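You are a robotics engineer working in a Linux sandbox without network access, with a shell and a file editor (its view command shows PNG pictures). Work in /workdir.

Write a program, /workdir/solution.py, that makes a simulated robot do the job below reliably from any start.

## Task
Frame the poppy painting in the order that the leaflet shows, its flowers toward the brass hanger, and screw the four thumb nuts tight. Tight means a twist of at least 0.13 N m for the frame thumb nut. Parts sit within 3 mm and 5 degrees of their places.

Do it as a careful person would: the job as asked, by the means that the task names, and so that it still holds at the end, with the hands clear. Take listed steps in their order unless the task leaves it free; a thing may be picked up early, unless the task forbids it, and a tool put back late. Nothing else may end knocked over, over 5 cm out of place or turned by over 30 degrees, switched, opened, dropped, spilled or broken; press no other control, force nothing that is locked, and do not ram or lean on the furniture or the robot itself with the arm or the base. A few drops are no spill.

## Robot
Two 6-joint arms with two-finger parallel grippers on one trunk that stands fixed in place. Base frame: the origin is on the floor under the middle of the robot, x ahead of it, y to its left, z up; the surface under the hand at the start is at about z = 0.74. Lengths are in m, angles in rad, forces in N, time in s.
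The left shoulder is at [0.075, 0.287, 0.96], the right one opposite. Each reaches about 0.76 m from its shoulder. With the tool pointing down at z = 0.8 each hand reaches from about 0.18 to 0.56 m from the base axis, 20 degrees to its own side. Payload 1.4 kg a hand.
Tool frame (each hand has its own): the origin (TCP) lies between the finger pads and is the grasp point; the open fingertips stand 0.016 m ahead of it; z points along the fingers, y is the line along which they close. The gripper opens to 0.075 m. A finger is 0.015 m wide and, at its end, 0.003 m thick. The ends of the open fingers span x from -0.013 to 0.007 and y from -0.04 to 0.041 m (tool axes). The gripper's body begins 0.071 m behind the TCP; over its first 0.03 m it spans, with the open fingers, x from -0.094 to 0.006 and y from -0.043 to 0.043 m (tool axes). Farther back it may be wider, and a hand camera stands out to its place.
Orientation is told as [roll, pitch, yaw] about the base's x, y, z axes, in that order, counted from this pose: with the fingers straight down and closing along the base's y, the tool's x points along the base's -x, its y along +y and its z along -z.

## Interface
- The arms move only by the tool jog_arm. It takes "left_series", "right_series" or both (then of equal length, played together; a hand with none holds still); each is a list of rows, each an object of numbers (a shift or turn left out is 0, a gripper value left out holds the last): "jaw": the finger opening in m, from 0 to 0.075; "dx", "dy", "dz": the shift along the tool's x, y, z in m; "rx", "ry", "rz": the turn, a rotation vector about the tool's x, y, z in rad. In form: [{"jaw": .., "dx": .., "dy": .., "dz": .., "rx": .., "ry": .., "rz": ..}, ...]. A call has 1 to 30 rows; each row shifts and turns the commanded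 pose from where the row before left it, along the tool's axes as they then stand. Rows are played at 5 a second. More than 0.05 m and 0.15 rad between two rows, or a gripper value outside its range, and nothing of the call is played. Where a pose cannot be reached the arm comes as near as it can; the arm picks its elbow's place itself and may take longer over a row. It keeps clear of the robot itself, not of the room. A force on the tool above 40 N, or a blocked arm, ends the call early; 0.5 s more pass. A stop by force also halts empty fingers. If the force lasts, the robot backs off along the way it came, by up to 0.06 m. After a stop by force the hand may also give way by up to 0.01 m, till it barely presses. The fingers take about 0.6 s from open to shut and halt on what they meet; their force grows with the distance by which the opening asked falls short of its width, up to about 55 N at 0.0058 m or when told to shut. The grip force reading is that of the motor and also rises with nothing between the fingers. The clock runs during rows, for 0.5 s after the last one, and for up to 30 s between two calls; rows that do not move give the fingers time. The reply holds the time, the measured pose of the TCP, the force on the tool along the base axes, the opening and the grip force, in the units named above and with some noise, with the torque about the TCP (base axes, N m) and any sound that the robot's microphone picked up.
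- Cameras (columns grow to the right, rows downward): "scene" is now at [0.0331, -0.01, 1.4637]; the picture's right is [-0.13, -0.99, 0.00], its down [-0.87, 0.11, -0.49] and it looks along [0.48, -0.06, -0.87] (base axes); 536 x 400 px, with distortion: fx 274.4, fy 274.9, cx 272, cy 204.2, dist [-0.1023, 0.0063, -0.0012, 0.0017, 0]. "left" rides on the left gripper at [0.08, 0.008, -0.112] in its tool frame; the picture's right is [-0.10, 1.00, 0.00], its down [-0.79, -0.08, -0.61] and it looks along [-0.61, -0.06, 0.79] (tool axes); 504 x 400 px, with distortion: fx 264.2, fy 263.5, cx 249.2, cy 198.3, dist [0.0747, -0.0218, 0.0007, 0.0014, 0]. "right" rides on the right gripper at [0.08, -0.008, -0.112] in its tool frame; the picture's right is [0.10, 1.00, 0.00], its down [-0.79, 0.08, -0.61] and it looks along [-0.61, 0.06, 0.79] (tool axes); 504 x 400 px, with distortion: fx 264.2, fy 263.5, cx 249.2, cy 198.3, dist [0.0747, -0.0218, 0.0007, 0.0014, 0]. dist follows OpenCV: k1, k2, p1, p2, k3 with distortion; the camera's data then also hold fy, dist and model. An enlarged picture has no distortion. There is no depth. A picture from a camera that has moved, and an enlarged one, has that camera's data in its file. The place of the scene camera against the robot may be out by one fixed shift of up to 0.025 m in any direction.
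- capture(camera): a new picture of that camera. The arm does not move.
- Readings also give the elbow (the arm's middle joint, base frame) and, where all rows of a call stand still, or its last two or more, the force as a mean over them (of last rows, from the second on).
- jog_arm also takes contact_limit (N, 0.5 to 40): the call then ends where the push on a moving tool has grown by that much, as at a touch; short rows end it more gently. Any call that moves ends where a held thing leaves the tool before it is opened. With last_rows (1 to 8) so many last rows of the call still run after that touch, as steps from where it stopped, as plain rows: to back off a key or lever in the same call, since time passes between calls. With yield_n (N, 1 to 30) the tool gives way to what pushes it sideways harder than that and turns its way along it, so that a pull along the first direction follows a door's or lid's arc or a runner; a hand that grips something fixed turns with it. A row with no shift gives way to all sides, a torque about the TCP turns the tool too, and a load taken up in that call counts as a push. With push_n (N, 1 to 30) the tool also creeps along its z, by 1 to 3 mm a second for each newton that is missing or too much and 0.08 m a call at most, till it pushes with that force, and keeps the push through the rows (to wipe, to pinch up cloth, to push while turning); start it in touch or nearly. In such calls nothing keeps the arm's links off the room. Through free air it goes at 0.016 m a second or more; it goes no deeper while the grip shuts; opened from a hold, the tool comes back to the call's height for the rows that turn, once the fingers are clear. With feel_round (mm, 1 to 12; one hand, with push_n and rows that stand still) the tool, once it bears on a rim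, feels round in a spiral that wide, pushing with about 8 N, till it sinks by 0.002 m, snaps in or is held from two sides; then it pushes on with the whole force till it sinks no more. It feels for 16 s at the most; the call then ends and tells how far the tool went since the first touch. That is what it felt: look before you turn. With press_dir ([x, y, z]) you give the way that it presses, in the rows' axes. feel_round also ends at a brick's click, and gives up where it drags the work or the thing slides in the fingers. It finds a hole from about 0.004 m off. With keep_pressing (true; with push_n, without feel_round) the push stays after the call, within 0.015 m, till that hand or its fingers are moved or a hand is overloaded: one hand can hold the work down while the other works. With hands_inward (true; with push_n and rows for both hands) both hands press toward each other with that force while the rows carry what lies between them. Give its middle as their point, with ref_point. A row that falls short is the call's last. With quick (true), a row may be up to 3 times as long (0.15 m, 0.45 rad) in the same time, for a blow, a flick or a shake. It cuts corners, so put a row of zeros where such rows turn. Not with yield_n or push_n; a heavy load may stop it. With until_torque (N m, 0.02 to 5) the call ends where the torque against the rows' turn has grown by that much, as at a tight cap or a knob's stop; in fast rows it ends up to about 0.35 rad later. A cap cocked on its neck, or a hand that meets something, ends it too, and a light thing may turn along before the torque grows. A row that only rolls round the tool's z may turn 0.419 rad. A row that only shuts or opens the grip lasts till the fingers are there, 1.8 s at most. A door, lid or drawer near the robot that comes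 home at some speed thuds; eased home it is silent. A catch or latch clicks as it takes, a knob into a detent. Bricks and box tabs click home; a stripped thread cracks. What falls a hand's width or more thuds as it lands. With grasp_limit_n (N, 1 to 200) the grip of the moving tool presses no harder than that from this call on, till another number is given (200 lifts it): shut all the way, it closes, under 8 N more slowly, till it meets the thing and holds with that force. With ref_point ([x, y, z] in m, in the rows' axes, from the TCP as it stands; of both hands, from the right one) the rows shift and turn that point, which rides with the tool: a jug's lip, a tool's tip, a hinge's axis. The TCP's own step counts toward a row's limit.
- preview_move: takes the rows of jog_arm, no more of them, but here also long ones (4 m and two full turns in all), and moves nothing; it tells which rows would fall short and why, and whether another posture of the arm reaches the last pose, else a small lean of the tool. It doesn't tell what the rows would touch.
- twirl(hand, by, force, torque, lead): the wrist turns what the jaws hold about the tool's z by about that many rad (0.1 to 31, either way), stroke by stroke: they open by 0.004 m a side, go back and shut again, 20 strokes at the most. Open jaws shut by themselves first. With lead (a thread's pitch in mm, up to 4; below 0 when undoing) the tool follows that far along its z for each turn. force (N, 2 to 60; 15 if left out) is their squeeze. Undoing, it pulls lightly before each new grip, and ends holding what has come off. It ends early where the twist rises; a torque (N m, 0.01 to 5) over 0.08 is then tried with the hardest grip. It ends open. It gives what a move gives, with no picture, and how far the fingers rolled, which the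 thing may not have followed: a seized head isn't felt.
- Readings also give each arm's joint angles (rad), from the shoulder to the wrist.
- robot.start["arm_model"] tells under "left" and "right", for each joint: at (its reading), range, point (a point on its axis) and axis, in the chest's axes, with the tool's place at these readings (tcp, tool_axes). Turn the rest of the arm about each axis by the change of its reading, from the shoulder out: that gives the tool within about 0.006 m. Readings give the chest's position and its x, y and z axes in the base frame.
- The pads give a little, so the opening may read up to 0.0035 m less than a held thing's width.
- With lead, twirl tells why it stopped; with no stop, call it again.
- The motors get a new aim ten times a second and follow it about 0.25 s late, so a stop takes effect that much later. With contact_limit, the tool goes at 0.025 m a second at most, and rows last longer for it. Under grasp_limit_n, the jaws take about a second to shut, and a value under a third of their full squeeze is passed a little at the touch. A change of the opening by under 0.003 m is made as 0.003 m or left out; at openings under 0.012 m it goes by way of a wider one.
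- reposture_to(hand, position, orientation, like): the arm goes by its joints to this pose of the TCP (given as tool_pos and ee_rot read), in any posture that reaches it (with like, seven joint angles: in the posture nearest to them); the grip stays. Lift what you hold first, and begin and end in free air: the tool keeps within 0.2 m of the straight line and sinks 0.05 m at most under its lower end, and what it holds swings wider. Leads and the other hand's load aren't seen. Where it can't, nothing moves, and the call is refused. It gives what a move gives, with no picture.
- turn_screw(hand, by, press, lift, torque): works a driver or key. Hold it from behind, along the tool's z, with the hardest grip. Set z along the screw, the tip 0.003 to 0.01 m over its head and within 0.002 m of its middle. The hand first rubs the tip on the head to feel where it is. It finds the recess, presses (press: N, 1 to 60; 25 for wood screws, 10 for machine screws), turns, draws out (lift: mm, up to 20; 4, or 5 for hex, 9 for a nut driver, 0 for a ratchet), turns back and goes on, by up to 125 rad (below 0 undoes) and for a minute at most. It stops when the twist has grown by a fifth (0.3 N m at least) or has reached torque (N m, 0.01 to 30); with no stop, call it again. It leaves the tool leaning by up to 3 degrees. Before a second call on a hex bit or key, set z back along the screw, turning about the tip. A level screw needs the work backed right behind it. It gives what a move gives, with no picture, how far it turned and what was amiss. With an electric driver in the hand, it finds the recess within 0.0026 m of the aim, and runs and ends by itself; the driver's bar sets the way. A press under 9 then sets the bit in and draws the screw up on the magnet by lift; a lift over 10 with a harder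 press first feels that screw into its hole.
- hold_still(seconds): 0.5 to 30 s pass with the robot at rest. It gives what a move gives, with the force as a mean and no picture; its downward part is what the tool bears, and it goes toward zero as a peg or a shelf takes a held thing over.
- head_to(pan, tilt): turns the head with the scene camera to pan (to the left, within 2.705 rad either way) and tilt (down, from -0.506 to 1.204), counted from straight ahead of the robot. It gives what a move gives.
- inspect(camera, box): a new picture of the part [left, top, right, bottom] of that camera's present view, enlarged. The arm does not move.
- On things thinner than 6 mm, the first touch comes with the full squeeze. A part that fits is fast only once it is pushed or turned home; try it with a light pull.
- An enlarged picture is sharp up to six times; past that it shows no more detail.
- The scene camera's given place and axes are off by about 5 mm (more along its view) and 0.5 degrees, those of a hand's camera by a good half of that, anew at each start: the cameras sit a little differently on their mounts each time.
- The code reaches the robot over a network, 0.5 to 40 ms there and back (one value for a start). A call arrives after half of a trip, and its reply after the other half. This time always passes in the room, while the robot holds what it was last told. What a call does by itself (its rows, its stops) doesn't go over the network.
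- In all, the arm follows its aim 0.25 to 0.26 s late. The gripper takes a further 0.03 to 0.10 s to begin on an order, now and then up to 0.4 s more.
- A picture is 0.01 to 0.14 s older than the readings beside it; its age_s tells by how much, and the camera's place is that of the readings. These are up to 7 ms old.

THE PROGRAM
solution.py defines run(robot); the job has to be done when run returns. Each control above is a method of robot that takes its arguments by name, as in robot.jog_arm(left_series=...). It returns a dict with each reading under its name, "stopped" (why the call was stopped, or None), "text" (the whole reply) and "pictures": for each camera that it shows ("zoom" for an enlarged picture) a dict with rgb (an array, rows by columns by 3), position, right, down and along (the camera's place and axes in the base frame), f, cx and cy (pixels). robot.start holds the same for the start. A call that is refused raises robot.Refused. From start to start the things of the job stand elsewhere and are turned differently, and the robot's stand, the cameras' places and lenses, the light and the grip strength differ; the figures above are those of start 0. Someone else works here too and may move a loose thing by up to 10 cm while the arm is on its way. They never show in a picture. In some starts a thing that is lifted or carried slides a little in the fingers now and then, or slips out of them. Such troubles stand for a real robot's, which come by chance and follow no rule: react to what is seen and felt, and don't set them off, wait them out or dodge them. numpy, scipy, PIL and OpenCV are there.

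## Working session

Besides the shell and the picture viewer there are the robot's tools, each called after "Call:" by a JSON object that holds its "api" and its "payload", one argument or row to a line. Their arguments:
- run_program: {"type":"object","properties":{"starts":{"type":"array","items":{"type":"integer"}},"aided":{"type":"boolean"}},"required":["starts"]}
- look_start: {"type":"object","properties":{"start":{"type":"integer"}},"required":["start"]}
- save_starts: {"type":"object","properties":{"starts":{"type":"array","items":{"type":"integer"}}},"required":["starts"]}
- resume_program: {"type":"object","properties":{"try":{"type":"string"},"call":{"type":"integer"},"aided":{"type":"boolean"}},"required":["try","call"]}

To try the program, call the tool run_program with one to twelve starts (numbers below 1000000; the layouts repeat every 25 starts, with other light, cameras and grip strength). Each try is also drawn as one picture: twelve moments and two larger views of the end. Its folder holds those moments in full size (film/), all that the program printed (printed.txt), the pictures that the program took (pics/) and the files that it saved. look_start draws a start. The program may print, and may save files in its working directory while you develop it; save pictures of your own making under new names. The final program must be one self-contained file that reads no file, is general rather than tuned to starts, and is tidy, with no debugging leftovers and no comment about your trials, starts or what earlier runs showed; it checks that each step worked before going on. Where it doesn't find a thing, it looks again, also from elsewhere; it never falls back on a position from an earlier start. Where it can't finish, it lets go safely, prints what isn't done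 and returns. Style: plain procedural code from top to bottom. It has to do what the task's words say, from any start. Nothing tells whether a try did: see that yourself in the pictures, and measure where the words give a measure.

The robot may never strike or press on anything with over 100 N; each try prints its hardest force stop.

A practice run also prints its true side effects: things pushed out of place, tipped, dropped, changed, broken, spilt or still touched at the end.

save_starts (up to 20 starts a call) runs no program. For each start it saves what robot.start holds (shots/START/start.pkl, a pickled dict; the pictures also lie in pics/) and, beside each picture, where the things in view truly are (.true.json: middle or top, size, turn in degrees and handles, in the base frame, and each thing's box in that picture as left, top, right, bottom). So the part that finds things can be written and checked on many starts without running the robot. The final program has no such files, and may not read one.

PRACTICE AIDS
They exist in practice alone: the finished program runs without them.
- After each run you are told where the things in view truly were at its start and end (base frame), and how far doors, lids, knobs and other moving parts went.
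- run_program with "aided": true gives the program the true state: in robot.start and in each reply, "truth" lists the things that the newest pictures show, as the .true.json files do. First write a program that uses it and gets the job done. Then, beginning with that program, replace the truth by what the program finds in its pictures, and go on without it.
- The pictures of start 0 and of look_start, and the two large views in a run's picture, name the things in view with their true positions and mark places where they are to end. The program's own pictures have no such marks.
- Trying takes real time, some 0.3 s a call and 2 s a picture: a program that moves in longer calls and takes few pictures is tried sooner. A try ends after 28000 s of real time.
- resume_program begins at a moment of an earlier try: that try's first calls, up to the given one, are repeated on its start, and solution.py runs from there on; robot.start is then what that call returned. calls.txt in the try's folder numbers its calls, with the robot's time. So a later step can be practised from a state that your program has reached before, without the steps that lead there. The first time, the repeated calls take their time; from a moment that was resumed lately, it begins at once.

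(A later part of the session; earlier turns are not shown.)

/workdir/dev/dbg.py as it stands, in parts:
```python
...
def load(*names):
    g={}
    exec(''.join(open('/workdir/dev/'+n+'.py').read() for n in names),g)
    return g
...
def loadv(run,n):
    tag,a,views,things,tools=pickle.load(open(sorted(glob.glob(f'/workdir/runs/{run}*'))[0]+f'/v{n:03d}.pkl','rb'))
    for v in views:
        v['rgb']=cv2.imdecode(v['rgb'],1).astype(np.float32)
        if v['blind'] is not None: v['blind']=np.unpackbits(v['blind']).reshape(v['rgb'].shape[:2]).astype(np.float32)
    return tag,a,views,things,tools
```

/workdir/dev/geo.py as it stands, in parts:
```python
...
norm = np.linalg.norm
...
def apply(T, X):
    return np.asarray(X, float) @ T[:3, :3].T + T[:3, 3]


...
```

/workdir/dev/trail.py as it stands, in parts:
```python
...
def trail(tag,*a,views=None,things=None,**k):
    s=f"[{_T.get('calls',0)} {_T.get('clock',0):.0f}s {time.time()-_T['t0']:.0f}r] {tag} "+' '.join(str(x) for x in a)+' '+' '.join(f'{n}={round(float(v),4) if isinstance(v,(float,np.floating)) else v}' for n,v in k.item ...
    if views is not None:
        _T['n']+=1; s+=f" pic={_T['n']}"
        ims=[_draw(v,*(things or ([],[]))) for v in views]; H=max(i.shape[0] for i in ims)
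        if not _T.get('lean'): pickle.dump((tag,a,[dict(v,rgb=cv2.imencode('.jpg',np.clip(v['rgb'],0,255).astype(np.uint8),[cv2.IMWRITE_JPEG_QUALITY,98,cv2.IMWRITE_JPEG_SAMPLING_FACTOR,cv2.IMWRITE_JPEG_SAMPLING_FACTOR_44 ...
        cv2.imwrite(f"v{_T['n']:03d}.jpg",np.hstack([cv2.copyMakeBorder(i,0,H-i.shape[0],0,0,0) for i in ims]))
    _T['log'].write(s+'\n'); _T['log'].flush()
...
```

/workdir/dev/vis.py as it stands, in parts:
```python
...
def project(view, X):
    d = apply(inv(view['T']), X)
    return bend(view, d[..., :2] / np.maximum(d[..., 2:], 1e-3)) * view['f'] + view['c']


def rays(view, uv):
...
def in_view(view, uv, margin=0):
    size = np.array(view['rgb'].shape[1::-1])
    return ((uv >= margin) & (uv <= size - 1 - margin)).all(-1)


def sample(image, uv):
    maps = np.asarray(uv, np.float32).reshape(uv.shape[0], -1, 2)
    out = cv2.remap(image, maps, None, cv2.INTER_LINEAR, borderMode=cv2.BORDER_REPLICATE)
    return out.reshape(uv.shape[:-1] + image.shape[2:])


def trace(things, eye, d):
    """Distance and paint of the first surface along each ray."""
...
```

```bash
cd /workdir/dev && cat nut.py trail.py main.py
```

```text
# ---------------------------------------------------------------- the nuts

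NUT_JAW, NUT_LEAN = 0.04, 0.26
FRAME_TOP = WALL_H + FRAME_H
HEADINGS = np.radians(np.arange(-150, 151, 5))
LEANS = (NUT_LEAN, 0.38, 0.5, 0.62, 0.74, 0.82, 0.9)
PITCH, FREE_TURNS, MOST_TURNS = 0.0008, 5.2, 12
TIGHT = 0.21


def nut_grips(foot, headings, lean, low=0.003):
    """Tool poses round a nut, with the fingertips low over its foot."""
    R = tool_axes(headings, lean)
    middle = np.array([-0.001, 0, TIP - (0.009 - low - 0.006 * np.sin(lean)) / np.cos(lean)])
    return pose(foot + 0.009 * UP - R @ middle, R)


def stud(k, height=FRAME_TOP):
    return apply(W.parts['back']['T'], SQUARE[k] * [STUD_X, STUD_Y, 0] + height * UP)


def nut_pick(hand, foot, things, leans=LEANS):
    """The ease, heading and lean of the best way to straddle a nut. Small leans come first."""
    headings, best = bearing(hand, foot) + HEADINGS, (0.0, 0.0, 0.0)
    for lean in leans:
        low = nut_grips(foot, headings, lean)
        score = ease(hand, [(low, NUT_JAW, things), (shifted(low, 0.06 * UP), NUT_JAW, things)])
        k = (np.minimum(score, 0.7) - 0.1 * np.abs(HEADINGS)).argmax()
        if score[k] > best[0]:
            best = (score[k], headings[k], lean)
        if best[0] > 0.2:
            break
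    return best


def widest_stroke(hand, foot, things):
    """The lean, and the first and last heading, of the longest turn that the hand can make round a nut."""
    headings, best = bearing(hand, foot) + HEADINGS, (0.0, 0.0, 0.0)
    for lean in LEANS[:3]:
        able = ease(hand, [(nut_grips(foot, headings, lean), NUT_JAW, things)]) > 0.15
        for first, last in np.flatnonzero(np.diff(np.r_[0, able, 0])).reshape(-1, 2):
            if headings[last - 1] - headings[first] > best[1] - best[2] + 0.3:
                best = (lean, headings[last - 1], headings[first])
    return best


def see_nut(hand, foot, reach):
    """How far a nut stands from where it is expected, as the hand's camera shows it. None if it does not show."""
    top = foot + NUT_H * UP
    view = enlarge(hand, top + SQUARE * (reach + 0.012))
    near = find_brass(view, top, reach) if reach > 0.01 else top
    seen, clarity = find_nut(view, find_nut(view, near, min(reach, 0.008))[0], 0.004)
    trail('nut seen', (seen - top) * 1000, clarity=clarity, views=[view], things=([part('nut', pose(seen - NUT_H * UP))], []))
    return seen - top if clarity > 0.45 and norm(seen - top) < reach + 0.012 else None


def sight_nut(hand, foot, reach):
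    """Make the hand's pose agree with a nut's. From a low angle the nut's top cannot be measured."""
    arm = W.arms[hand]
    ray = foot + NUT_H * UP - (tool(hand) @ arm.camera)[:3, 3]
    shift = see_nut(hand, foot, reach) if -ray[2] > 0.4 * norm(ray) else None
    if shift is not None:
        arm.fix = pose(-shift) @ arm.fix
    return shift is not None


def straddle(hand, foot, heading, lean):
    """Bring the open fingers down on either side of a nut."""
    T = nut_grips(foot, heading, lean)
    use(hand)
    travel(hand, shifted(T, 0.06 * UP), NUT_JAW)
    locate(hand, [capture(hand)], wide=0.06, study=True)
    if not sight_nut(hand, foot, 0.02):
        raise Setback('a nut is not where it was')
    for height in (0.016, 0.002):
        line(hand, shifted(T, height * UP), 0.007)
        take_up_miss(hand, 0.8)
        sight_nut(hand, foot, 0.008)
    line(hand, T, 0.003)
    trail('straddle', miss_of(hand, T) * 1000)


def lift_nut(hand, name, heading, lean):
    arm = W.arms[hand]
    straddle(hand, place_of(name), heading, lean)
    grasp(hand, 2 * NUT_R, 25)
    load = inv(tool(hand)) @ W.parts[name]['T']
    arm.load = (name, shifted(load, [0, -load[1, 3], 0]))
    rise(hand, 0.05)


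def fetch(hand, name, heading, lean):
    """Bring a nut that can only be reached with a low hand to a free place nearer by."""
    things = obstacles([name])
    places = place_of(name) + lattice((0.35, 0.0125), (0.25, 0.0125), (0, 1))
    places = places[(np.abs(reach_to(hand, places) - 0.44) < 0.08) & (distance(places + 0.005 * UP, things, 0.04) > 0.035)]
    headings = np.array([bearing(hand, place) for place in places])
    score = ease(hand, [(nut_grips(places, headings, angle), NUT_JAW, things) for angle in (lean, NUT_LEAN)])
    k = (np.minimum(score, 0.6) - norm(places - place_of(name), axis=1)).argmax()
    trail('FETCH', name, lean, places[k] * 1000, score[k])
    if score[k] <= 0:
        raise Setback('there is no room to put a nut down')
    lift_nut(hand, name, heading, lean)
    T = nut_grips(places[k], headings[k], lean)
    travel(hand, shifted(T, 0.04 * UP))
    locate(hand, [capture(hand)], wide=0.04)
    line(hand, shifted(T, -0.005 * UP), 0.005)
    W.arms[hand].load = None
    set_jaw(hand, NUT_JAW, 3)
    W.parts[name]['T'] = pose(places[k])
    rise(hand, 0.06)


def take_nut(hand):
    """Pick up the loose nut that is easiest to get at."""
    for _ in range(2):
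        picks = {name: nut_pick(hand, place_of(name), obstacles([name])) for name in W.parts if W.parts[name]['kind'] == 'nut'}
        names = [name for name in picks if picks[name][0] > 0]
        if not names:
            raise Setback('no loose nut is within reach')
        name = min(names, key=lambda name: picks[name][2] + reach_to(hand, place_of(name)))
        trail('NUT', name, place_of(name) * 1000, picks[name])
        if picks[name][2] == NUT_LEAN:
            return lift_nut(hand, name, *picks[name][1:])
        fetch(hand, name, *picks[name][1:])
    raise Setback('a nut could not be brought near enough')


def measure_nut(hand):
    """See how the held nut sits in the fingers."""
    name = W.arms[hand].load[0]
    shift = see_nut(hand, place_of(name), 0.008)
    if shift is not None:
        W.parts[name]['T'] = pose(place_of(name) + shift)
        hold(hand, name)


def put_nut(hand, k):
    """Touch the frame with the held nut to learn its height, then slip it over a stud and let go."""
    arm = W.arms[hand]
    name, heading = arm.load[0], nut_pick(hand, stud(k, STUD_H), obstacles(arm.load[:1]), [NUT_LEAN])[1]
    R, ahead = tool_axes(heading, NUT_LEAN), rz(heading)[:, 0]
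    beside = W.parts['back']['T'][:3, :3] @ (SQUARE[k] * [-0.03, -0.003, 0])

    def over(height, aside):
        return pose(stud(k, height) + aside - R @ arm.load[1][:3, 3], R)

    def foot():
        """The height of the nut's foot. Under pressure the links take up a sixth of what the readings fall short."""
        return place_of(name)[2] - TABLE + (tool(hand)[2, 3] - intended(hand)[2, 3]) / 6

    def sight_stud():
        view = enlarge(hand, stud(k) + SQUARE * 0.03)
        shift, score = find_pin(view, stud(k), STUD_R, STUD_H - FRAME_TOP, 0.009)
        trail('pin', shift * 1000, score=score, views=[view], things=([dict(W.parts['back'], T=shifted(W.parts['back']['T'], shift))], []))
        if score > 0.4:
            arm.fix = pose(-shift) @ arm.fix

    travel(hand, over(STUD_H + 0.025, beside))
    first_sight(hand, 'back')
    measure_nut(hand)
    line(hand, over(FRAME_TOP + 0.012, beside), 0.008)
    take_up_miss(hand)
    line(hand, over(FRAME_TOP - 0.007, beside), 0.003)
    trail('touch', (foot() - FRAME_TOP) * 1000, (tool(hand)[2, 3] - intended(hand)[2, 3]) * 1000)
    arm.fix = pose((FRAME_TOP - foot()) * UP) @ arm.fix
    line(hand, over(STUD_H + 0.015, beside), 0.008)
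    for along in (0, 0.0012, -0.0012, 0, 0.0024, -0.0024, 0.0006, -0.0006, 0.0018, -0.0018):
        def goal():
            return over(STUD_H + 0.013, along * ahead)

        measure_nut(hand)
        settle(hand, goal, 0.014 * UP, lambda: norm(miss_of(hand, goal(), arm.load[1][:3, 3])[:2]) < 0.0006, sight_stud)
        trail('over stud', miss_of(hand, goal(), arm.load[1][:3, 3]) * 1000)
        carry_loads()
        rise(hand, STUD_H - 0.011 - foot(), 0.003)
        trail('ON STUD', along, (foot() - STUD_H) * 1000, (place_of(name) - stud(k, STUD_H)) * 1000)
        true_nut(stud(k), k)
        if foot() < STUD_H - 0.003:
            break
        rise(hand, 0.025, 0.008)
    else:
        raise Setback('the nut does not go over its stud')
    arm.load = None
    set_jaw(hand, NUT_JAW, 3)
    del W.parts[name]
    W.laid.append(name)
    W.turned[k] = 0.0
    rod = [*(SQUARE[k, :2] * [STUD_X, STUD_Y]), NUT_R, FRAME_TOP + COLLAR_H, FRAME_TOP + NUT_H, PAINT['brass']]
    W.parts['back']['rods'] = np.vstack([W.parts['back']['rods'], rod])
    rise(hand, 0.03)


def screw(hand, k):
    """Run a nut down in light strokes. Then turn it with the hardest grip, bit by bit, until the wrist feels it tight."""
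    arm = W.arms[hand]
    lean, first, last = widest_stroke(hand, stud(k), obstacles(['back']))
    trail('SCREW', k, lean, first, last)
    if first - last < 1.0:
        raise Setback('there is no room to turn a nut')
    marks, shifts = np.linspace(last, first, 4), np.zeros((4, 3))

    def foot():
        return stud(k) + UP * max(0.005 - PITCH * W.turned[k] / (2 * np.pi), 0)

    def sweep(start, end, step, jaw=None, lower=0.0):
        headings = np.linspace(start, end, int(abs(end - start) / step) + 2)[1:]
        feet = foot() - lower * UP + np.column_stack([np.interp(headings, marks, shift) for shift in shifts.T])
        return through(hand, nut_grips(feet, headings, lean), jaw, quick=step > 0.12)

    def look(i):
        shift = see_nut(hand, foot() + shifts[i], 0.008)
        return np.zeros(3) if shift is None else shift

    straddle(hand, foot(), marks[1], lean)
    for i, j in ((1, 0), (0, 2), (2, 3)):
        sweep(marks[i], marks[j], 0.3)
        shifts[j] += look(j)
    trail('shifts', shifts.ravel() * 1000)
    now, free, rise_in_twist = first, [0.08], 0.0
    while rise_in_twist < TIGHT:
        if W.turned[k] > MOST_TURNS * 2 * np.pi:
            raise Setback('a nut does not get tight')
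        if now < first:
            sweep(now, first, 0.36, NUT_JAW)
            shifts += look(3)
        hard = W.turned[k] > FREE_TURNS * 2 * np.pi - 0.5
        grasp(hand, 2 * NUT_R, 200 if hard else 8)
        now, stop = first, None
        while now > last + 0.05 and rise_in_twist < TIGHT and not stop:
            step = np.clip((TIGHT + 0.05 - rise_in_twist) / 0.75, 0.06, 0.3) if hard else 2 * np.pi
            step = min(step, now - last)
            stop = sweep(now, now - step, 0.1 if hard else 0.3, lower=0.002 * (W.turned[k] == 0))
            now, W.turned[k] = now - step, W.turned[k] + step
            rise_in_twist = (arm.twist - np.clip(np.median(free), 0.05, 0.12)) * hard
            free.append(arm.twist)
            trail('TURN', k, '%.2f' % (W.turned[k] / 2 / np.pi), now, twist=arm.twist, rise=rise_in_twist, jaw=arm.jaw)
        set_jaw(hand, NUT_JAW, 2)
        true_nut(stud(k), k)
    W.tight.append(k)
    rise(hand, 0.05)
    first_sight(hand, 'back')


def fasten(hand):
    """Put a nut on one more stud and screw it tight. If no bare stud is near enough, slide the frame first."""
    def bare():
        return [k for k in range(4) if k not in W.tight]

    def stroke(k, B):
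        foot = apply(B, SQUARE[k] * [STUD_X, STUD_Y, 0] + FRAME_TOP * UP)
        _, first, last = widest_stroke(hand, foot, obstacles(['back']))
        return (first - last) * (nut_pick(hand, foot + 0.01 * UP, obstacles(['back']), [NUT_LEAN])[0] > 0.15)

    def ending(poses):
        studs = poses[..., None, :3, 3] + (SQUARE[bare()] * [STUD_X, STUD_Y, 0]) @ np.swapaxes(poses[..., :3, :3], -1, -2)
        far = np.maximum(reach_to(hand, studs) - 0.5, 0)
        return 20 * far.min(-1) + np.minimum(6 * far, 0.25 + far).sum(-1)

    started = [k for k in bare() if k in W.turned]
    if not started and not W.arms[hand].load and max(stroke(k, W.parts['back']['T']) for k in bare()) < 2.4:
        slide_back(ending, lambda B: 0.05 * sum(4 - stroke(k, B) for k in bare()))
    k = max(started or bare(), key=lambda k: stroke(k, W.parts['back']['T']))
    if not started:
        if not W.arms[hand].load:
            take_nut(hand)
        mark(f'nut{len(W.tight)}_held')
        put_nut(hand, k)
        mark(f'nut{len(W.tight)}_on')
    screw(hand, k)
    mark(f'nut{len(W.tight) - 1}_tight')

import pickle, time
_T=dict(n=0,t0=time.time(),log=open('trail.txt','w'))
np.set_printoptions(precision=2,suppress=True,linewidth=220)
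def _draw(view,things,others):
    im=np.clip(view['rgb'],0,255).astype(np.uint8)[:,:,::-1].copy()
    if view['blind'] is not None:
        cs,_=cv2.findContours((view['blind']>0).astype(np.uint8),cv2.RETR_LIST,cv2.CHAIN_APPROX_NONE); cv2.drawContours(im,cs,-1,(255,128,0),1)
    if things:
        X,n,step=outline(view,things,others)
        if len(X):
            f,st,us=find_edges(view,X,n,step,3)
            for uv,a,b,c in zip(project(view,X),f,st,us):
                if c: cv2.circle(im,tuple(np.round(uv*16).astype(int).tolist()),14,(0,255,0) if b>0.2 and abs(a)<0.9*max(1,view['f'][0]/900) else (0,0,255),-1,cv2.LINE_AA,4)
    return im
def trail(tag,*a,views=None,things=None,**k):
    s=f"[{_T.get('calls',0)} {_T.get('clock',0):.0f}s {time.time()-_T['t0']:.0f}r] {tag} "+' '.join(str(x) for x in a)+' '+' '.join(f'{n}={round(float(v),4) if isinstance(v,(float,np.floating)) else v}' for n,v in k.items())
    if views is not None:
        _T['n']+=1; s+=f" pic={_T['n']}"
        ims=[_draw(v,*(things or ([],[]))) for v in views]; H=max(i.shape[0] for i in ims)
        if not _T.get('lean'): pickle.dump((tag,a,[dict(v,rgb=cv2.imencode('.jpg',np.clip(v['rgb'],0,255).astype(np.uint8),[cv2.IMWRITE_JPEG_QUALITY,98,cv2.IMWRITE_JPEG_SAMPLING_FACTOR,cv2.IMWRITE_JPEG_SAMPLING_FACTOR_444])[1],blind=None if v['blind'] is None else np.packbits(v['blind']>0)) for v in views],things,{h:(tool(h),m.jaw) for h,m in W.arms.items()}),open(f"v{_T['n']:03d}.pkl",'wb'))
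        cv2.imwrite(f"v{_T['n']:03d}.jpg",np.hstack([cv2.copyMakeBorder(i,0,H-i.shape[0],0,0,0) for i in ims]))
    _T['log'].write(s+'\n'); _T['log'].flush()
class Spy:
    def __init__(s,r): s._r=r; s.start=r.start; s.Refused=r.Refused
    def __getattr__(s,n):
        f=getattr(s._r,n)
        def call(**k):
            r=f(**k); _T['calls']=_T.get('calls',0)+1; _T['clock']=r.get('clock',_T.get('clock',0)); _T['last']=r if 'right_moment' in r else _T.get('last')
            if n in('capture','inspect'):
                for c,p in r.get('pictures',{}).items(): p['src']=(_T['calls'],k.get('camera'),n)
            if r.get('truth') is not None: _T['truth']=r['truth']
            if 'sound' in r['text'] or 'heard' in r['text']: trail('SOUND',[l for l in r['text'].split('\n') if 'sound' in l or 'heard' in l])
            return r
        return call
_view_of=view_of
def view_of(p): return dict(_view_of(p),src=p.get('src'))
_KIND={'frame back':'back','poppy painting':'painting','red window mount':'red','cream window mount':'cream','gilt slip':'gilt','acrylic pane':'pane','walnut frame':'frame','frame thumb nut':'nut'}
def _truth():
    if W.robot.start.get('truth') is None: return [],None
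    tr=W.robot.inspect(camera='scene',box=[0,0,536,400]).get('truth') or []
    b=[t for t in tr if t['name']=='frame back']
    return tr,(flat(*b[0]['centre'][:2],0.74,np.radians(b[0]['yaw']))@pose([0,-0.012,0]) if b else None)
def true_pose(name):
    tr,B=_truth()
    for t in tr:
        if _KIND.get(t['name'])==name:
            trail('TRUE',name,t['centre'],'yaw',t['yaw'],'tilt',t['tilt'],t['foot_top_z'],'in back',None if B is None else (apply(inv(B),t['centre'])*1000).round(1),'back',None if B is None else ((B[:2,3]*1000).round(),np.degrees(yaw_of(B)).round().item()))
def true_nut(near,k):
    tr,B=_truth(); nuts=[t for t in tr if t['name']=='frame thumb nut']
    if nuts and B is not None:
        S=apply(B,SQUARE[k]*[STUD_X,STUD_Y,0]); t=min(nuts,key=lambda t:norm(np.array(t['centre'][:2])-S[:2]))
        trail('TRUE nut',t['centre'],'yaw',t['yaw'],'tilt',t['tilt'],t['foot_top_z'],'back',(B[:2,3]*1000).round(),np.degrees(yaw_of(B)).round())

def mark(tag):
    d={k:v for k,v in vars(W).items() if k!='robot'}
    pickle.dump((d,_T.get('calls',0)),open(f"mark_{tag}.pkl",'wb')); trail('MARK',tag,'call',_T.get('calls',0))
def unmark(robot,run,tag):
    import glob
    d,_T['calls']=pickle.load(open(sorted(glob.glob(f'/workdir/runs/{run}*'))[0]+f'/mark_{tag}.pkl','rb')); vars(W).update(d); W.robot=Spy(robot); return W.robot


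# ---------------------------------------------------------------- the job

LOOKOUTS = np.array([(0.40, 0.2, 0, 0.2, 0), (0.42, 0.08, -0.9, 0.55, 0), (0.34, 0.12, 0.2, 0.1, -0.9),
                     (0.48, 0.2, 0.1, 0.6, 0.6)])


def calibrate(hand):
    """Learn where an arm truly is from four looks at the table."""
    arm, s, looks = W.arms[hand], SIDE[hand], []
    use(hand)
    for x, y, heading, lean, roll in LOOKOUTS + [0, 0, 0, 0.1, 0] * np.array(W.setbacks % 3):
        travel(hand, pose([x, s * y, 0.9], tool_axes(s * heading, lean, s * roll)), OPEN)
        set_jaw(hand, OPEN, 1)
        looks.append((capture(hand), arm.q.copy(), arm.slack))
    find_fingertips(hand, [look[0] for look in looks])
    blind = finger_mask(dict(arm.whole, T=arm.camera), np.eye(4), arm.jaw)
    for view, arm.q, arm.slack in looks:
        arm.fix = np.eye(4)
        locate(hand, [dict(view, blind=blind)], wide=0.09 if arm.notes else 0.16, study=True)
    trail('MODEL', hand, len(arm.notes), np.degrees(arm.model[:6]), arm.model[6:] * 1000)
    if len(arm.notes) < 2:
        raise Setback(f'the {hand} camera does not find the parts')


def back_off(hand):
    """Open an empty hand a little and take it up, away from whatever it touches."""
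    arm = W.arms[hand]
    if arm.load and arm.load[0] == 'back':
        arm.load = None
    if not arm.load and tool(hand)[2, 3] < 0.84:
        set_jaw(hand, min(max(arm.jaw + 0.012, PINCH_JAW), OPEN), 3)
        line(hand, intended(hand) @ pose([0, 0, -0.025]), 0.005)
    if tool(hand)[2, 3] < 0.84:
        rise(hand, 0.85 - tool(hand)[2, 3])


def insist(step, *arguments):
    """Carry out a step. After a setback, look at the table anew and try again."""
    for attempt in range(5):
        try:
            if attempt:
                for hand in SIDE:
                    back_off(hand)
            if attempt and step is not survey:
                survey()
            return step(*arguments)
        except (Setback, W.robot.Refused) as trouble:
            print('Setback:', trouble)
            trail('SETBACK', trouble)
            mark(f'setback{W.setbacks}')
            W.setbacks += 1
    raise Setback('five tries in a row have failed')


def give_up(hand):
    """Put what a hand holds back where it was taken, and clear the hand."""
    arm = W.arms[hand]
    try:
        back_off(hand)
        if arm.load:
            travel(hand, shifted(arm.taken, 0.04 * UP))
            line(hand, arm.taken, 0.005)
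            arm.load = None
            back_off(hand)
        park(hand)
    except (Setback, W.robot.Refused) as trouble:
        print('Setback:', trouble)


def work():
    for name in LAYERS:
        if name not in W.laid:
            insist(stack, name)
    while len(W.tight) < 4:
        insist(fasten, 'right')
    for hand in SIDE:
        park(hand)


def run(robot):
    robot = Spy(robot)
    vars(W).update(robot=robot, arms={hand: new_arm(robot.start, hand) for hand in SIDE}, parts={}, room=[STAND],
                   scene_fix=np.eye(4), last='right', laid=[], turned={}, tight=[], setbacks=0)
    try:
        insist(survey)
        for hand in SIDE:
            insist(calibrate, hand)
        mark('ready')
        insist(place_back)
        mark('placed')
        work()
        print('The painting is framed and the four nuts are tight.')
    except Setback as trouble:
        for hand in SIDE:
            give_up(hand)
        print(f'Stopped: {trouble}. Not laid:', ', '.join(n for n in LAYERS if n not in W.laid) or 'nothing',
              f'- nuts not tight: {4 - len(W.tight)}.')
    trail('END', W.laid, W.tight, W.setbacks)
```

```bash
cd /workdir; ls runs | tail -12; ls runs/032_start2 | head -20; grep -c . runs/032_start2/calls.txt; sed -n 255,275p runs/032_start2/calls.txt | cut -c1-260; cat dev/exp24.py | head -60
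```

```text
031_start61
031_start65
031_start66
031_start69
031_start70
031_start71
031_start73
032_start2
032_start21
032_start24
033_start2
034_start2
calls.txt
film
film.png
mark_cream.pkl
mark_cream_laid.pkl
mark_cream_over.pkl
mark_frame.pkl
mark_frame_laid.pkl
mark_frame_over.pkl
mark_gilt.pkl
mark_gilt_laid.pkl
mark_gilt_over.pkl
mark_nut0_held.pkl
mark_nut0_on.pkl
mark_painting.pkl
mark_painting_laid.pkl
mark_painting_over.pkl
mark_pane.pkl
mark_pane_laid.pkl
mark_pane_over.pkl
485
255 459.6 s capture
256 460.5 s inspect
257 465.7 s jog_arm
258 465.7 s capture
259 466.5 s inspect
260 468.1 s inspect
261 473.1 s jog_arm
262 477.7 s jog_arm
263 477.7 s capture
264 477.8 s inspect
265 480.1 s jog_arm
266 480.1 s inspect
267 481.3 s jog_arm
268 481.3 s inspect
269 482.1 s jog_arm
270 484.9 s jog_arm
271 486.4 s jog_arm
272 491.6 s jog_arm
273 491.6 s capture
274 494.4 s jog_arm
275 496.1 s jog_arm
import re
def run(robot):
    robot=Spy(robot)
    vars(W).update(robot=robot, arms={hand: new_arm(robot.start, hand) for hand in SIDE}, parts={}, room=[STAND], last='right')
    h='right'; a=W.arms[h]
    park('left'); travel(h,pose([0.4,-0.3,0.85],tool_axes(0,0.3)),0.04)
    first=True
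    for y in (-0.3,-0.12,-0.45):
      for z in (0.76,0.82,0.92):
        for hd,lean in ((0,0.0),(0,0.26),(0,0.6),(-0.8,0.26),(-1.57,0.26),(-1.57,0.5),(1.57,0.26),(1.57,0.7),(0.8,0.5),(2.2,0.26),(-2.2,0.26)):
            poses=[pose([x,y,z],tool_axes(hd,lean)) for x in np.arange(0.39,0.12,-0.01)]
            if inverse(h,poses[0])[1]<0: continue
            P=[forward(h,a.aim)]+poses
            r=robot.preview_move(right_series=[row_between(p,q) for p,q in zip(P,P[1:])])
            if first: trail(r['text'],list(r)); first=False
            m=re.search(r'row (\d+): ([^;]*); short by ([\d.]+)',r['text'])
            if not m: trail(y,z,hd,lean,'none',r['text'][:100]); continue
            T=poses[int(m.group(1))-1]; X=apply(T,hand_points(0.04)); q,mg=inverse(h,T); pts=chain(h,q)[1]
            trail('P',y,z,hd,lean,'x %.3f'%T[0,3],m.group(2)[:40],m.group(3),'dist %.3f'%distance(X,[STAND],0.1).min(),'margin %.2f'%mg,(pts[2:5]*1000).round().ravel())
```

```bash
cd /workdir; for s in 24 2 21; do echo == $s; awk '/MARK frame call/{f=1} f' runs/032_start$s/trail.txt | cut -c1-200 | head -70; done
```

```text
== 24
== 2
[260 466s 637r] MARK frame call 260 
[260 466s 637r] NUT nut 3 [ 219.84 -300.62  740.  ] (np.float64(0.024634744061172206), np.float64(-1.5746545318992593), 0.5) 
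[260 466s 637r] FETCH nut 3 0.5 [ 419.84 -350.62  740.  ] 1.0 
[260 466s 637r] travel left [ 210.  350. 1000.] lift=0.0 room=-0.0064 margin=0.2244
[261 473s 640r] travel right [ 219.87 -293.39  820.14] lift=0.03 room=0.002 margin=0.105
[263 478s 643r] locate right share=0.8627 count=44 off=[  0.03   6.17   5.38  -6.28   2.23 -15.52] pic=192
[264 478s 643r] nut seen [0.17 4.46 4.63] clarity=0.9722 pic=193
[266 480s 645r] nut seen [-0.36 -0.1   1.12] clarity=0.9861 pic=194
[268 481s 647r] nut seen [-0.41 -0.02  0.35] clarity=0.9722 pic=195
[269 482s 647r] straddle [  5.88   3.52  -8.42   5.58 -18.58   5.12] 
[270 485s 650r] jaw 0.0192 0.022 25.4 
[271 486s 651r] travel right [ 412.69 -349.61  800.14] lift=0.015 room=0.002 margin=0.7334
[273 492s 658r] locate right share=0.6912 count=47 off=[ -2.61   1.58   1.2   -3.32  -5.   -17.82] pic=196
[276 498s 663r] NUT nut 3 [ 419.84 -350.62  740.  ] (np.float64(1.0), np.float64(-0.1397465217899258), 0.26) 
[276 498s 663r] travel right [ 415.78 -350.05  820.52] lift=0.0 room=0.002 margin=0.8496
[278 500s 664r] locate right share=0.6064 count=57 off=[11.73 -4.52  5.86 17.93 52.96 38.33] pic=197
[279 500s 665r] nut seen [-1.7   0.22  3.53] clarity=0.9333 pic=198
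[281 502s 667r] nut seen [ 0.24 -0.06  0.34] clarity=1.0 pic=199
[283 503s 668r] nut seen [ 0.01 -0.49  0.75] clarity=1.0 pic=200
[284 504s 669r] straddle [  7.16  -0.94  -0.09   1.22 -34.2  -10.37] 
[285 507s 672r] jaw 0.0198 0.022 22.7 
[286 508s 674r] MARK nut0_held call 286 
[286 508s 674r] travel right [ 532.03 -131.06  830.45] lift=0.0 room=0.002 margin=0.3901
[288 512s 679r] locate right share=0.4472 count=89 off=[ -4.2    1.26   3.22  -7.86   2.62 -34.65] pic=201
[288 512s 679r] refit back [-1.59 -2.57 -0.   -0.    0.   11.11] share=0.5482 count=92 pic=202
[288 512s 679r] locate right share=0.5476 count=94 off=[-0.95 -0.21  1.14 -1.09  0.55 -0.84] pic=203
[289 512s 680r] nut seen [ 4.47  1.88 -4.06] clarity=0.8528 pic=204
[291 515s 683r] touch 3.9520898035515435 9.398965687982042 
[293 516s 686r] nut seen [-0.41 -0.04 -0.  ] clarity=0.8694 pic=205
[295 519s 690r] pin [-3.1 -0.7  0. ] score=0.8904 pic=206
[297 522s 694r] pin [-0.8 -0.7  0. ] score=0.894 pic=207
[299 525s 698r] pin [-0.3  0.   0. ] score=0.8924 pic=208
[301 528s 702r] pin [0.  0.4 0. ] score=0.8986 pic=209
[303 531s 706r] pin [ 0.6 -0.2  0. ] score=0.8993 pic=210
[303 531s 706r] over stud [ 0.6   1.79 -1.08 -1.69 -1.21 -2.96] 
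[304 534s 709r] ON STUD 0 -11.327057822184953 [ -0.74  -1.02 -12.41] 
[305 534s 710r] TRUE nut [0.525, -0.163, 0.788] yaw 39.0 tilt 2 [0.781, 0.795] back [493. -59.] -105.0 
[307 536s 712r] MARK nut0_on call 307 
[307 536s 712r] SCREW 0 0.26 2.205691720700567 -1.634032633686958 
[307 536s 712r] travel right [ 532.79 -158.51  860.52] lift=0.0 room=0.002 margin=0.3701
[309 538s 715r] locate right share=0.4 count=62 off=[  3.77   1.4   -0.23  -9.38  48.61 -15.65] pic=211
[310 538s 716r] nut seen [ -6.05  -7.78 -13.72] clarity=1.0 pic=212
[312 541s 718r] nut seen [-2.33  1.23  4.49] clarity=0.7 pic=213
[314 542s 719r] nut seen [-0.25  0.55 -0.39] clarity=0.6528 pic=214
[315 543s 719r] straddle [-1.98 -1.09 -8.22  0.17  3.07  1.21] 
[317 545s 721r] nut seen [-4.45  2.68  8.21] clarity=0.4827 pic=215
[319 547s 723r] nut seen [-15.87 -16.24  26.04] clarity=0.4973 pic=216
[321 549s 725r] nut seen [-48.58  64.34 -64.06] clarity=0.247 pic=217
[321 549s 725r] shifts [-4.45  2.68  8.21  0.    0.    0.    0.    0.    0.    0.    0.    0.  ] 
[322 556s 744r] jaw 0.0239 0.022 11.2 
[323 559s 755r] TURN 0 0.61 -1.634032633686958 twist=-0.01 rise=-0.0 jaw=0.0
[325 561s 757r] TRUE nut [0.58, -0.215, 0.75] yaw -50.0 tilt 90 [0.736, 0.765] back [493. -60.] -105.0 
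[327 564s 760r] nut seen [-29.63  41.95 -56.68] clarity=0.0999 pic=218
[328 568s 770r] jaw 0.004 0.022 11.2 
[328 568s 770r] SETBACK the fingers did not close on the part 
[328 568s 770r] MARK setback0 call 328 
[331 572s 774r] travel right [ 190. -470. 1000.] lift=0.0 room=0.002 margin=0.3289
[341 581s 784r] spot back [500. -66.] 72.0 score=0.0
[341 581s 784r] SURVEY ['back']  pic=219
[341 581s 784r] travel left [ 202.94  367.6  1000.  ] lift=0.0 room=-0.0462 margin=0.225
[342 584s 785r] travel right [ 168.71 -484.34 1000.  ] lift=0.0 room=0.002 margin=0.3293
[351 587s 791r] spot back [500. -66.] 72.0 score=0.0
[351 587s 791r] SURVEY ['back']  pic=220
[351 587s 791r] travel left [ 218.05  295.53 1000.  ] lift=0.0 room=-0.0275 margin=0.2205
[352 590s 794r] travel right [ 240.41 -415.12 1000.  ] lift=0.0 room=0.002 margin=0.3288
[361 594s 800r] spot back [502. -68.] 72.0 score=0.0
[361 594s 800r] SURVEY ['back']  pic=221
[361 594s 800r] travel left [ 210.  350. 1000.] lift=0.0 room=-0.0094 margin=0.2244
[362 597s 802r] travel right [ 190. -470. 1000.] lift=0.0 room=0.002 margin=0.3289
[371 600s 808r] spot back [500. -66.] 72.0 score=0.0
== 21
```

```bash
cd /workdir/dev; cat show.py dbg.py; python3 show.py 032_start2 2 1.0 191 203 201 211; grep -E "pic=(18[0-9]|19[01])" ../runs/032_start2/trail.txt | cut -c1-250
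```

```text
import sys,cv2,numpy as np
# show.py run cols scale n n n ...
run=sys.argv[1]; cols=int(sys.argv[2]); s=float(sys.argv[3])
import glob
d=sorted(glob.glob(f'/workdir/runs/{run}*'))[0]
ims=[]
for n in sys.argv[4:]:
    for k in (range(int(n.split('-')[0]),int(n.split('-')[-1])+1)):
        im=cv2.imread(f'{d}/v{k:03d}.jpg')
        if im is None: continue
        im=cv2.resize(im,None,fx=s,fy=s,interpolation=cv2.INTER_AREA); cv2.putText(im,str(k),(4,16),0,0.55,(255,255,255),2); ims.append(im)
W=max(i.shape[1] for i in ims); H=max(i.shape[0] for i in ims)
ims=[cv2.copyMakeBorder(i,0,H-i.shape[0],0,W-i.shape[1],0) for i in ims]
while len(ims)%cols: ims.append(ims[0]*0)
cv2.imwrite('/tmp/a.png',np.vstack([np.hstack(ims[i:i+cols]) for i in range(0,len(ims),cols)]))
import json,sys,glob,pickle
import numpy as np, cv2
from util import loadpic,grid
np.set_printoptions(precision=4,suppress=True,linewidth=180)
def load(*names):
    g={}
    exec(''.join(open('/workdir/dev/'+n+'.py').read() for n in names),g)
    return g
def draw(g,view,things,others=[],s=1.0):
    im=cv2.resize(np.clip(view['rgb'],0,255).astype(np.uint8)[:,:,::-1].copy(),None,fx=s,fy=s,interpolation=cv2.INTER_CUBIC)
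    X,n,step=g['outline'](view,things,others)
    if len(X):
        f,st,us=g['find_edges'](view,X,n,step,3)
        for uv,a,b,c in zip(g['project'](view,X),f,st,us):
            col=(255,0,255) if not c else (0,255,0) if b>0.2 and abs(a)<0.9 else (0,0,255)
            cv2.circle(im,tuple(np.round(((uv+0.5)*s-0.5)*16).astype(int).tolist()),16,col,-1,cv2.LINE_AA,4)
    return im

def loadv(run,n):
    tag,a,views,things,tools=pickle.load(open(sorted(glob.glob(f'/workdir/runs/{run}*'))[0]+f'/v{n:03d}.pkl','rb'))
    for v in views:
        v['rgb']=cv2.imdecode(v['rgb'],1).astype(np.float32)
        if v['blind'] is not None: v['blind']=np.unpackbits(v['blind']).reshape(v['rgb'].shape[:2]).astype(np.float32)
    return tag,a,views,things,tools
[249 453s 619r] locate left share=0.6765 count=23 off=[-0.26  0.07 -0.02 -0.13 -0.46 -0.26] pic=180
[249 453s 620r] refit frame [-0.03 -0.01 -0.09  1.27  1.04 -0.8 ] share=0.8231 count=126 pic=181
[255 460s 626r] locate left share=0.542 count=157 off=[ 0.12  4.04  1.23 -2.08 -4.23 -0.3 ] pic=182
[255 460s 627r] refit back [-0.19  0.24  0.    0.   -0.   -2.03] share=0.7209 count=31 pic=183
[255 460s 627r] locate left share=0.6744 count=29 off=[ 0.09 -0.27 -0.63  1.47  0.83  1.34] pic=184
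[255 460s 627r] locate left share=0.7209 count=31 off=[ 0.04 -0.54 -0.77  3.76  0.36  2.91] pic=185
[256 460s 628r] locate left share=0.717 count=38 off=[-0.08  0.12 -0.09  1.32 -0.01  0.17] pic=186
[258 466s 632r] locate left share=0.5504 count=131 off=[-0.78  3.33  1.16 -4.34 -6.84 -2.02] pic=187
[258 466s 633r] refit back [ 0.18  0.62  0.   -0.   -0.   -2.27] share=0.7636 count=42 pic=188
[258 466s 633r] locate left share=0.8364 count=46 off=[ 0.22  0.09 -0.56  0.59  1.48  0.36] pic=189
[259 466s 634r] locate left share=0.7429 count=52 off=[ 0.05 -0.26 -0.11 -0.33  2.93  0.14] pic=190
[259 466s 635r] SEAT frame over [-1.48 -1.39 -0.52 -0.61] high [-0.82 -0.92 -1.11 -1.  ] [0.51, 0.51, 0.51, 0.51, 0.51, 0.51, 0.51, 0.51, 0.51] share=0.507 count=290 pic=191
```

View /tmp/a.png

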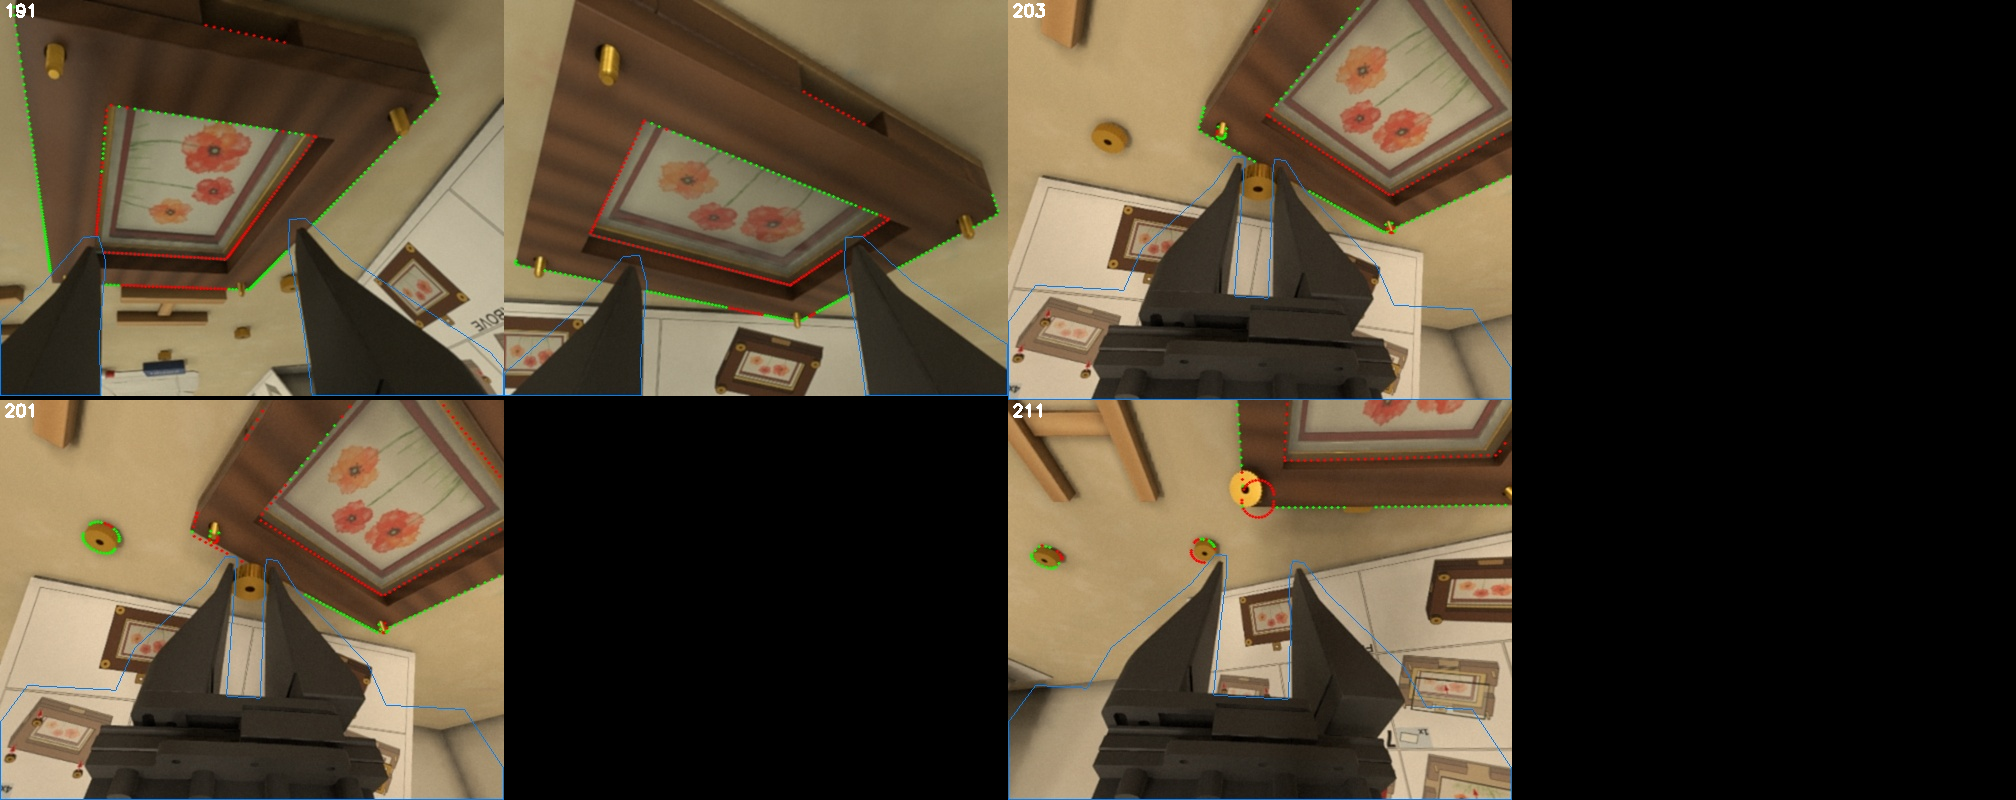

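```bash
cd /workdir/dev; cat > t19.py <<'E'
from dbg import *
g=load('geo','kin','vis')
globals().update(g)
import re
for run in ('032_start2','032_start24','032_start21'):
    t=open(f'/workdir/runs/{run}/trail.txt').read()
    for n in re.findall(r'SEAT (?:frame|pane).*pic=(\d+)',t):
        tag,a,views,things,tools=loadv(run,int(n))
        B=[p for p in things[1] if p['kind']=='back'][0]['T']
        for v in views:
            out=[]
            for name,(x,y,z) in dict(gilt=(0.066,0.046,0.020),cream=(0.061,0.0415,0.017),red=(0.056,0.037,0.014),paint=(0.051,0.032,0.011),frame=(0.08,0.06,0.035)).items():
                P=np.array([[s*x,u*y,z] for s in(1,-1) for u in np.linspace(-.9,.9,9)]+[[u*x,s*y,z] for s in(1,-1) for u in np.linspace(-.9,.9,9)])
                X=apply(B,P); uv=project(v,X); eye=v['T'][:3,3]
                far,_=trace(things[0]+things[1],eye,rays(v,uv))
                ok=in_view(v,uv,2)&(sample(v['blind'],uv[None])[0]<0.1)&(far>norm(X-eye,axis=1)-0.004)
                if ok.any(): out.append(f"{name} {np.median(sample(v['rgb'],uv[None])[0][ok],0).round()}")
            print(run,n,a[0],*out)
E
python3 t19.py
```

```text
032_start2 151 pane gilt [145. 107.  46.] cream [125. 113.  86.] red [100.  64.  50.] paint [135. 122.  94.] frame [83. 57. 37.]
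032_start2 151 pane gilt [150. 112.  51.] cream [135. 122.  94.] red [107.  71.  57.] paint [143. 128.  99.] frame [110. 115.  83.]
032_start2 191 frame gilt [83. 64. 34.] cream [111. 107.  84.] red [90. 58. 48.] paint [135. 130. 107.] frame [81. 59. 40.]
032_start2 191 frame gilt [58. 45. 27.] cream [92. 86. 66.] red [89. 68. 56.] paint [116. 108.  88.] frame [82. 59. 40.]
032_start24 186 pane gilt [141. 113.  54.] cream [125. 124.  99.] red [100.  72.  60.] paint [133. 132. 107.] frame [82. 61. 38.]
032_start24 186 pane gilt [148. 120.  56.] cream [127. 127. 102.] red [104.  73.  62.] paint [138. 136. 110.] frame [86. 63. 40.]
032_start21 148 pane gilt [148. 110.  51.] cream [136. 124.  97.] red [108.  69.  55.] paint [143. 130. 101.] frame [91. 67. 42.]
032_start21 148 pane gilt [140. 104.  48.] cream [126. 115.  89.] red [97. 62. 49.] paint [134. 121.  95.] frame [80. 56. 34.]
032_start21 197 frame gilt [68. 51. 36.] cream [98. 80. 45.] red [133. 126. 101.] paint [127. 119.  98.] frame [85. 60. 39.]
032_start21 197 frame gilt [97. 79. 40.] cream [112. 105.  85.] red [92. 58. 49.] paint [130. 125. 102.] frame [86. 62. 45.]
```

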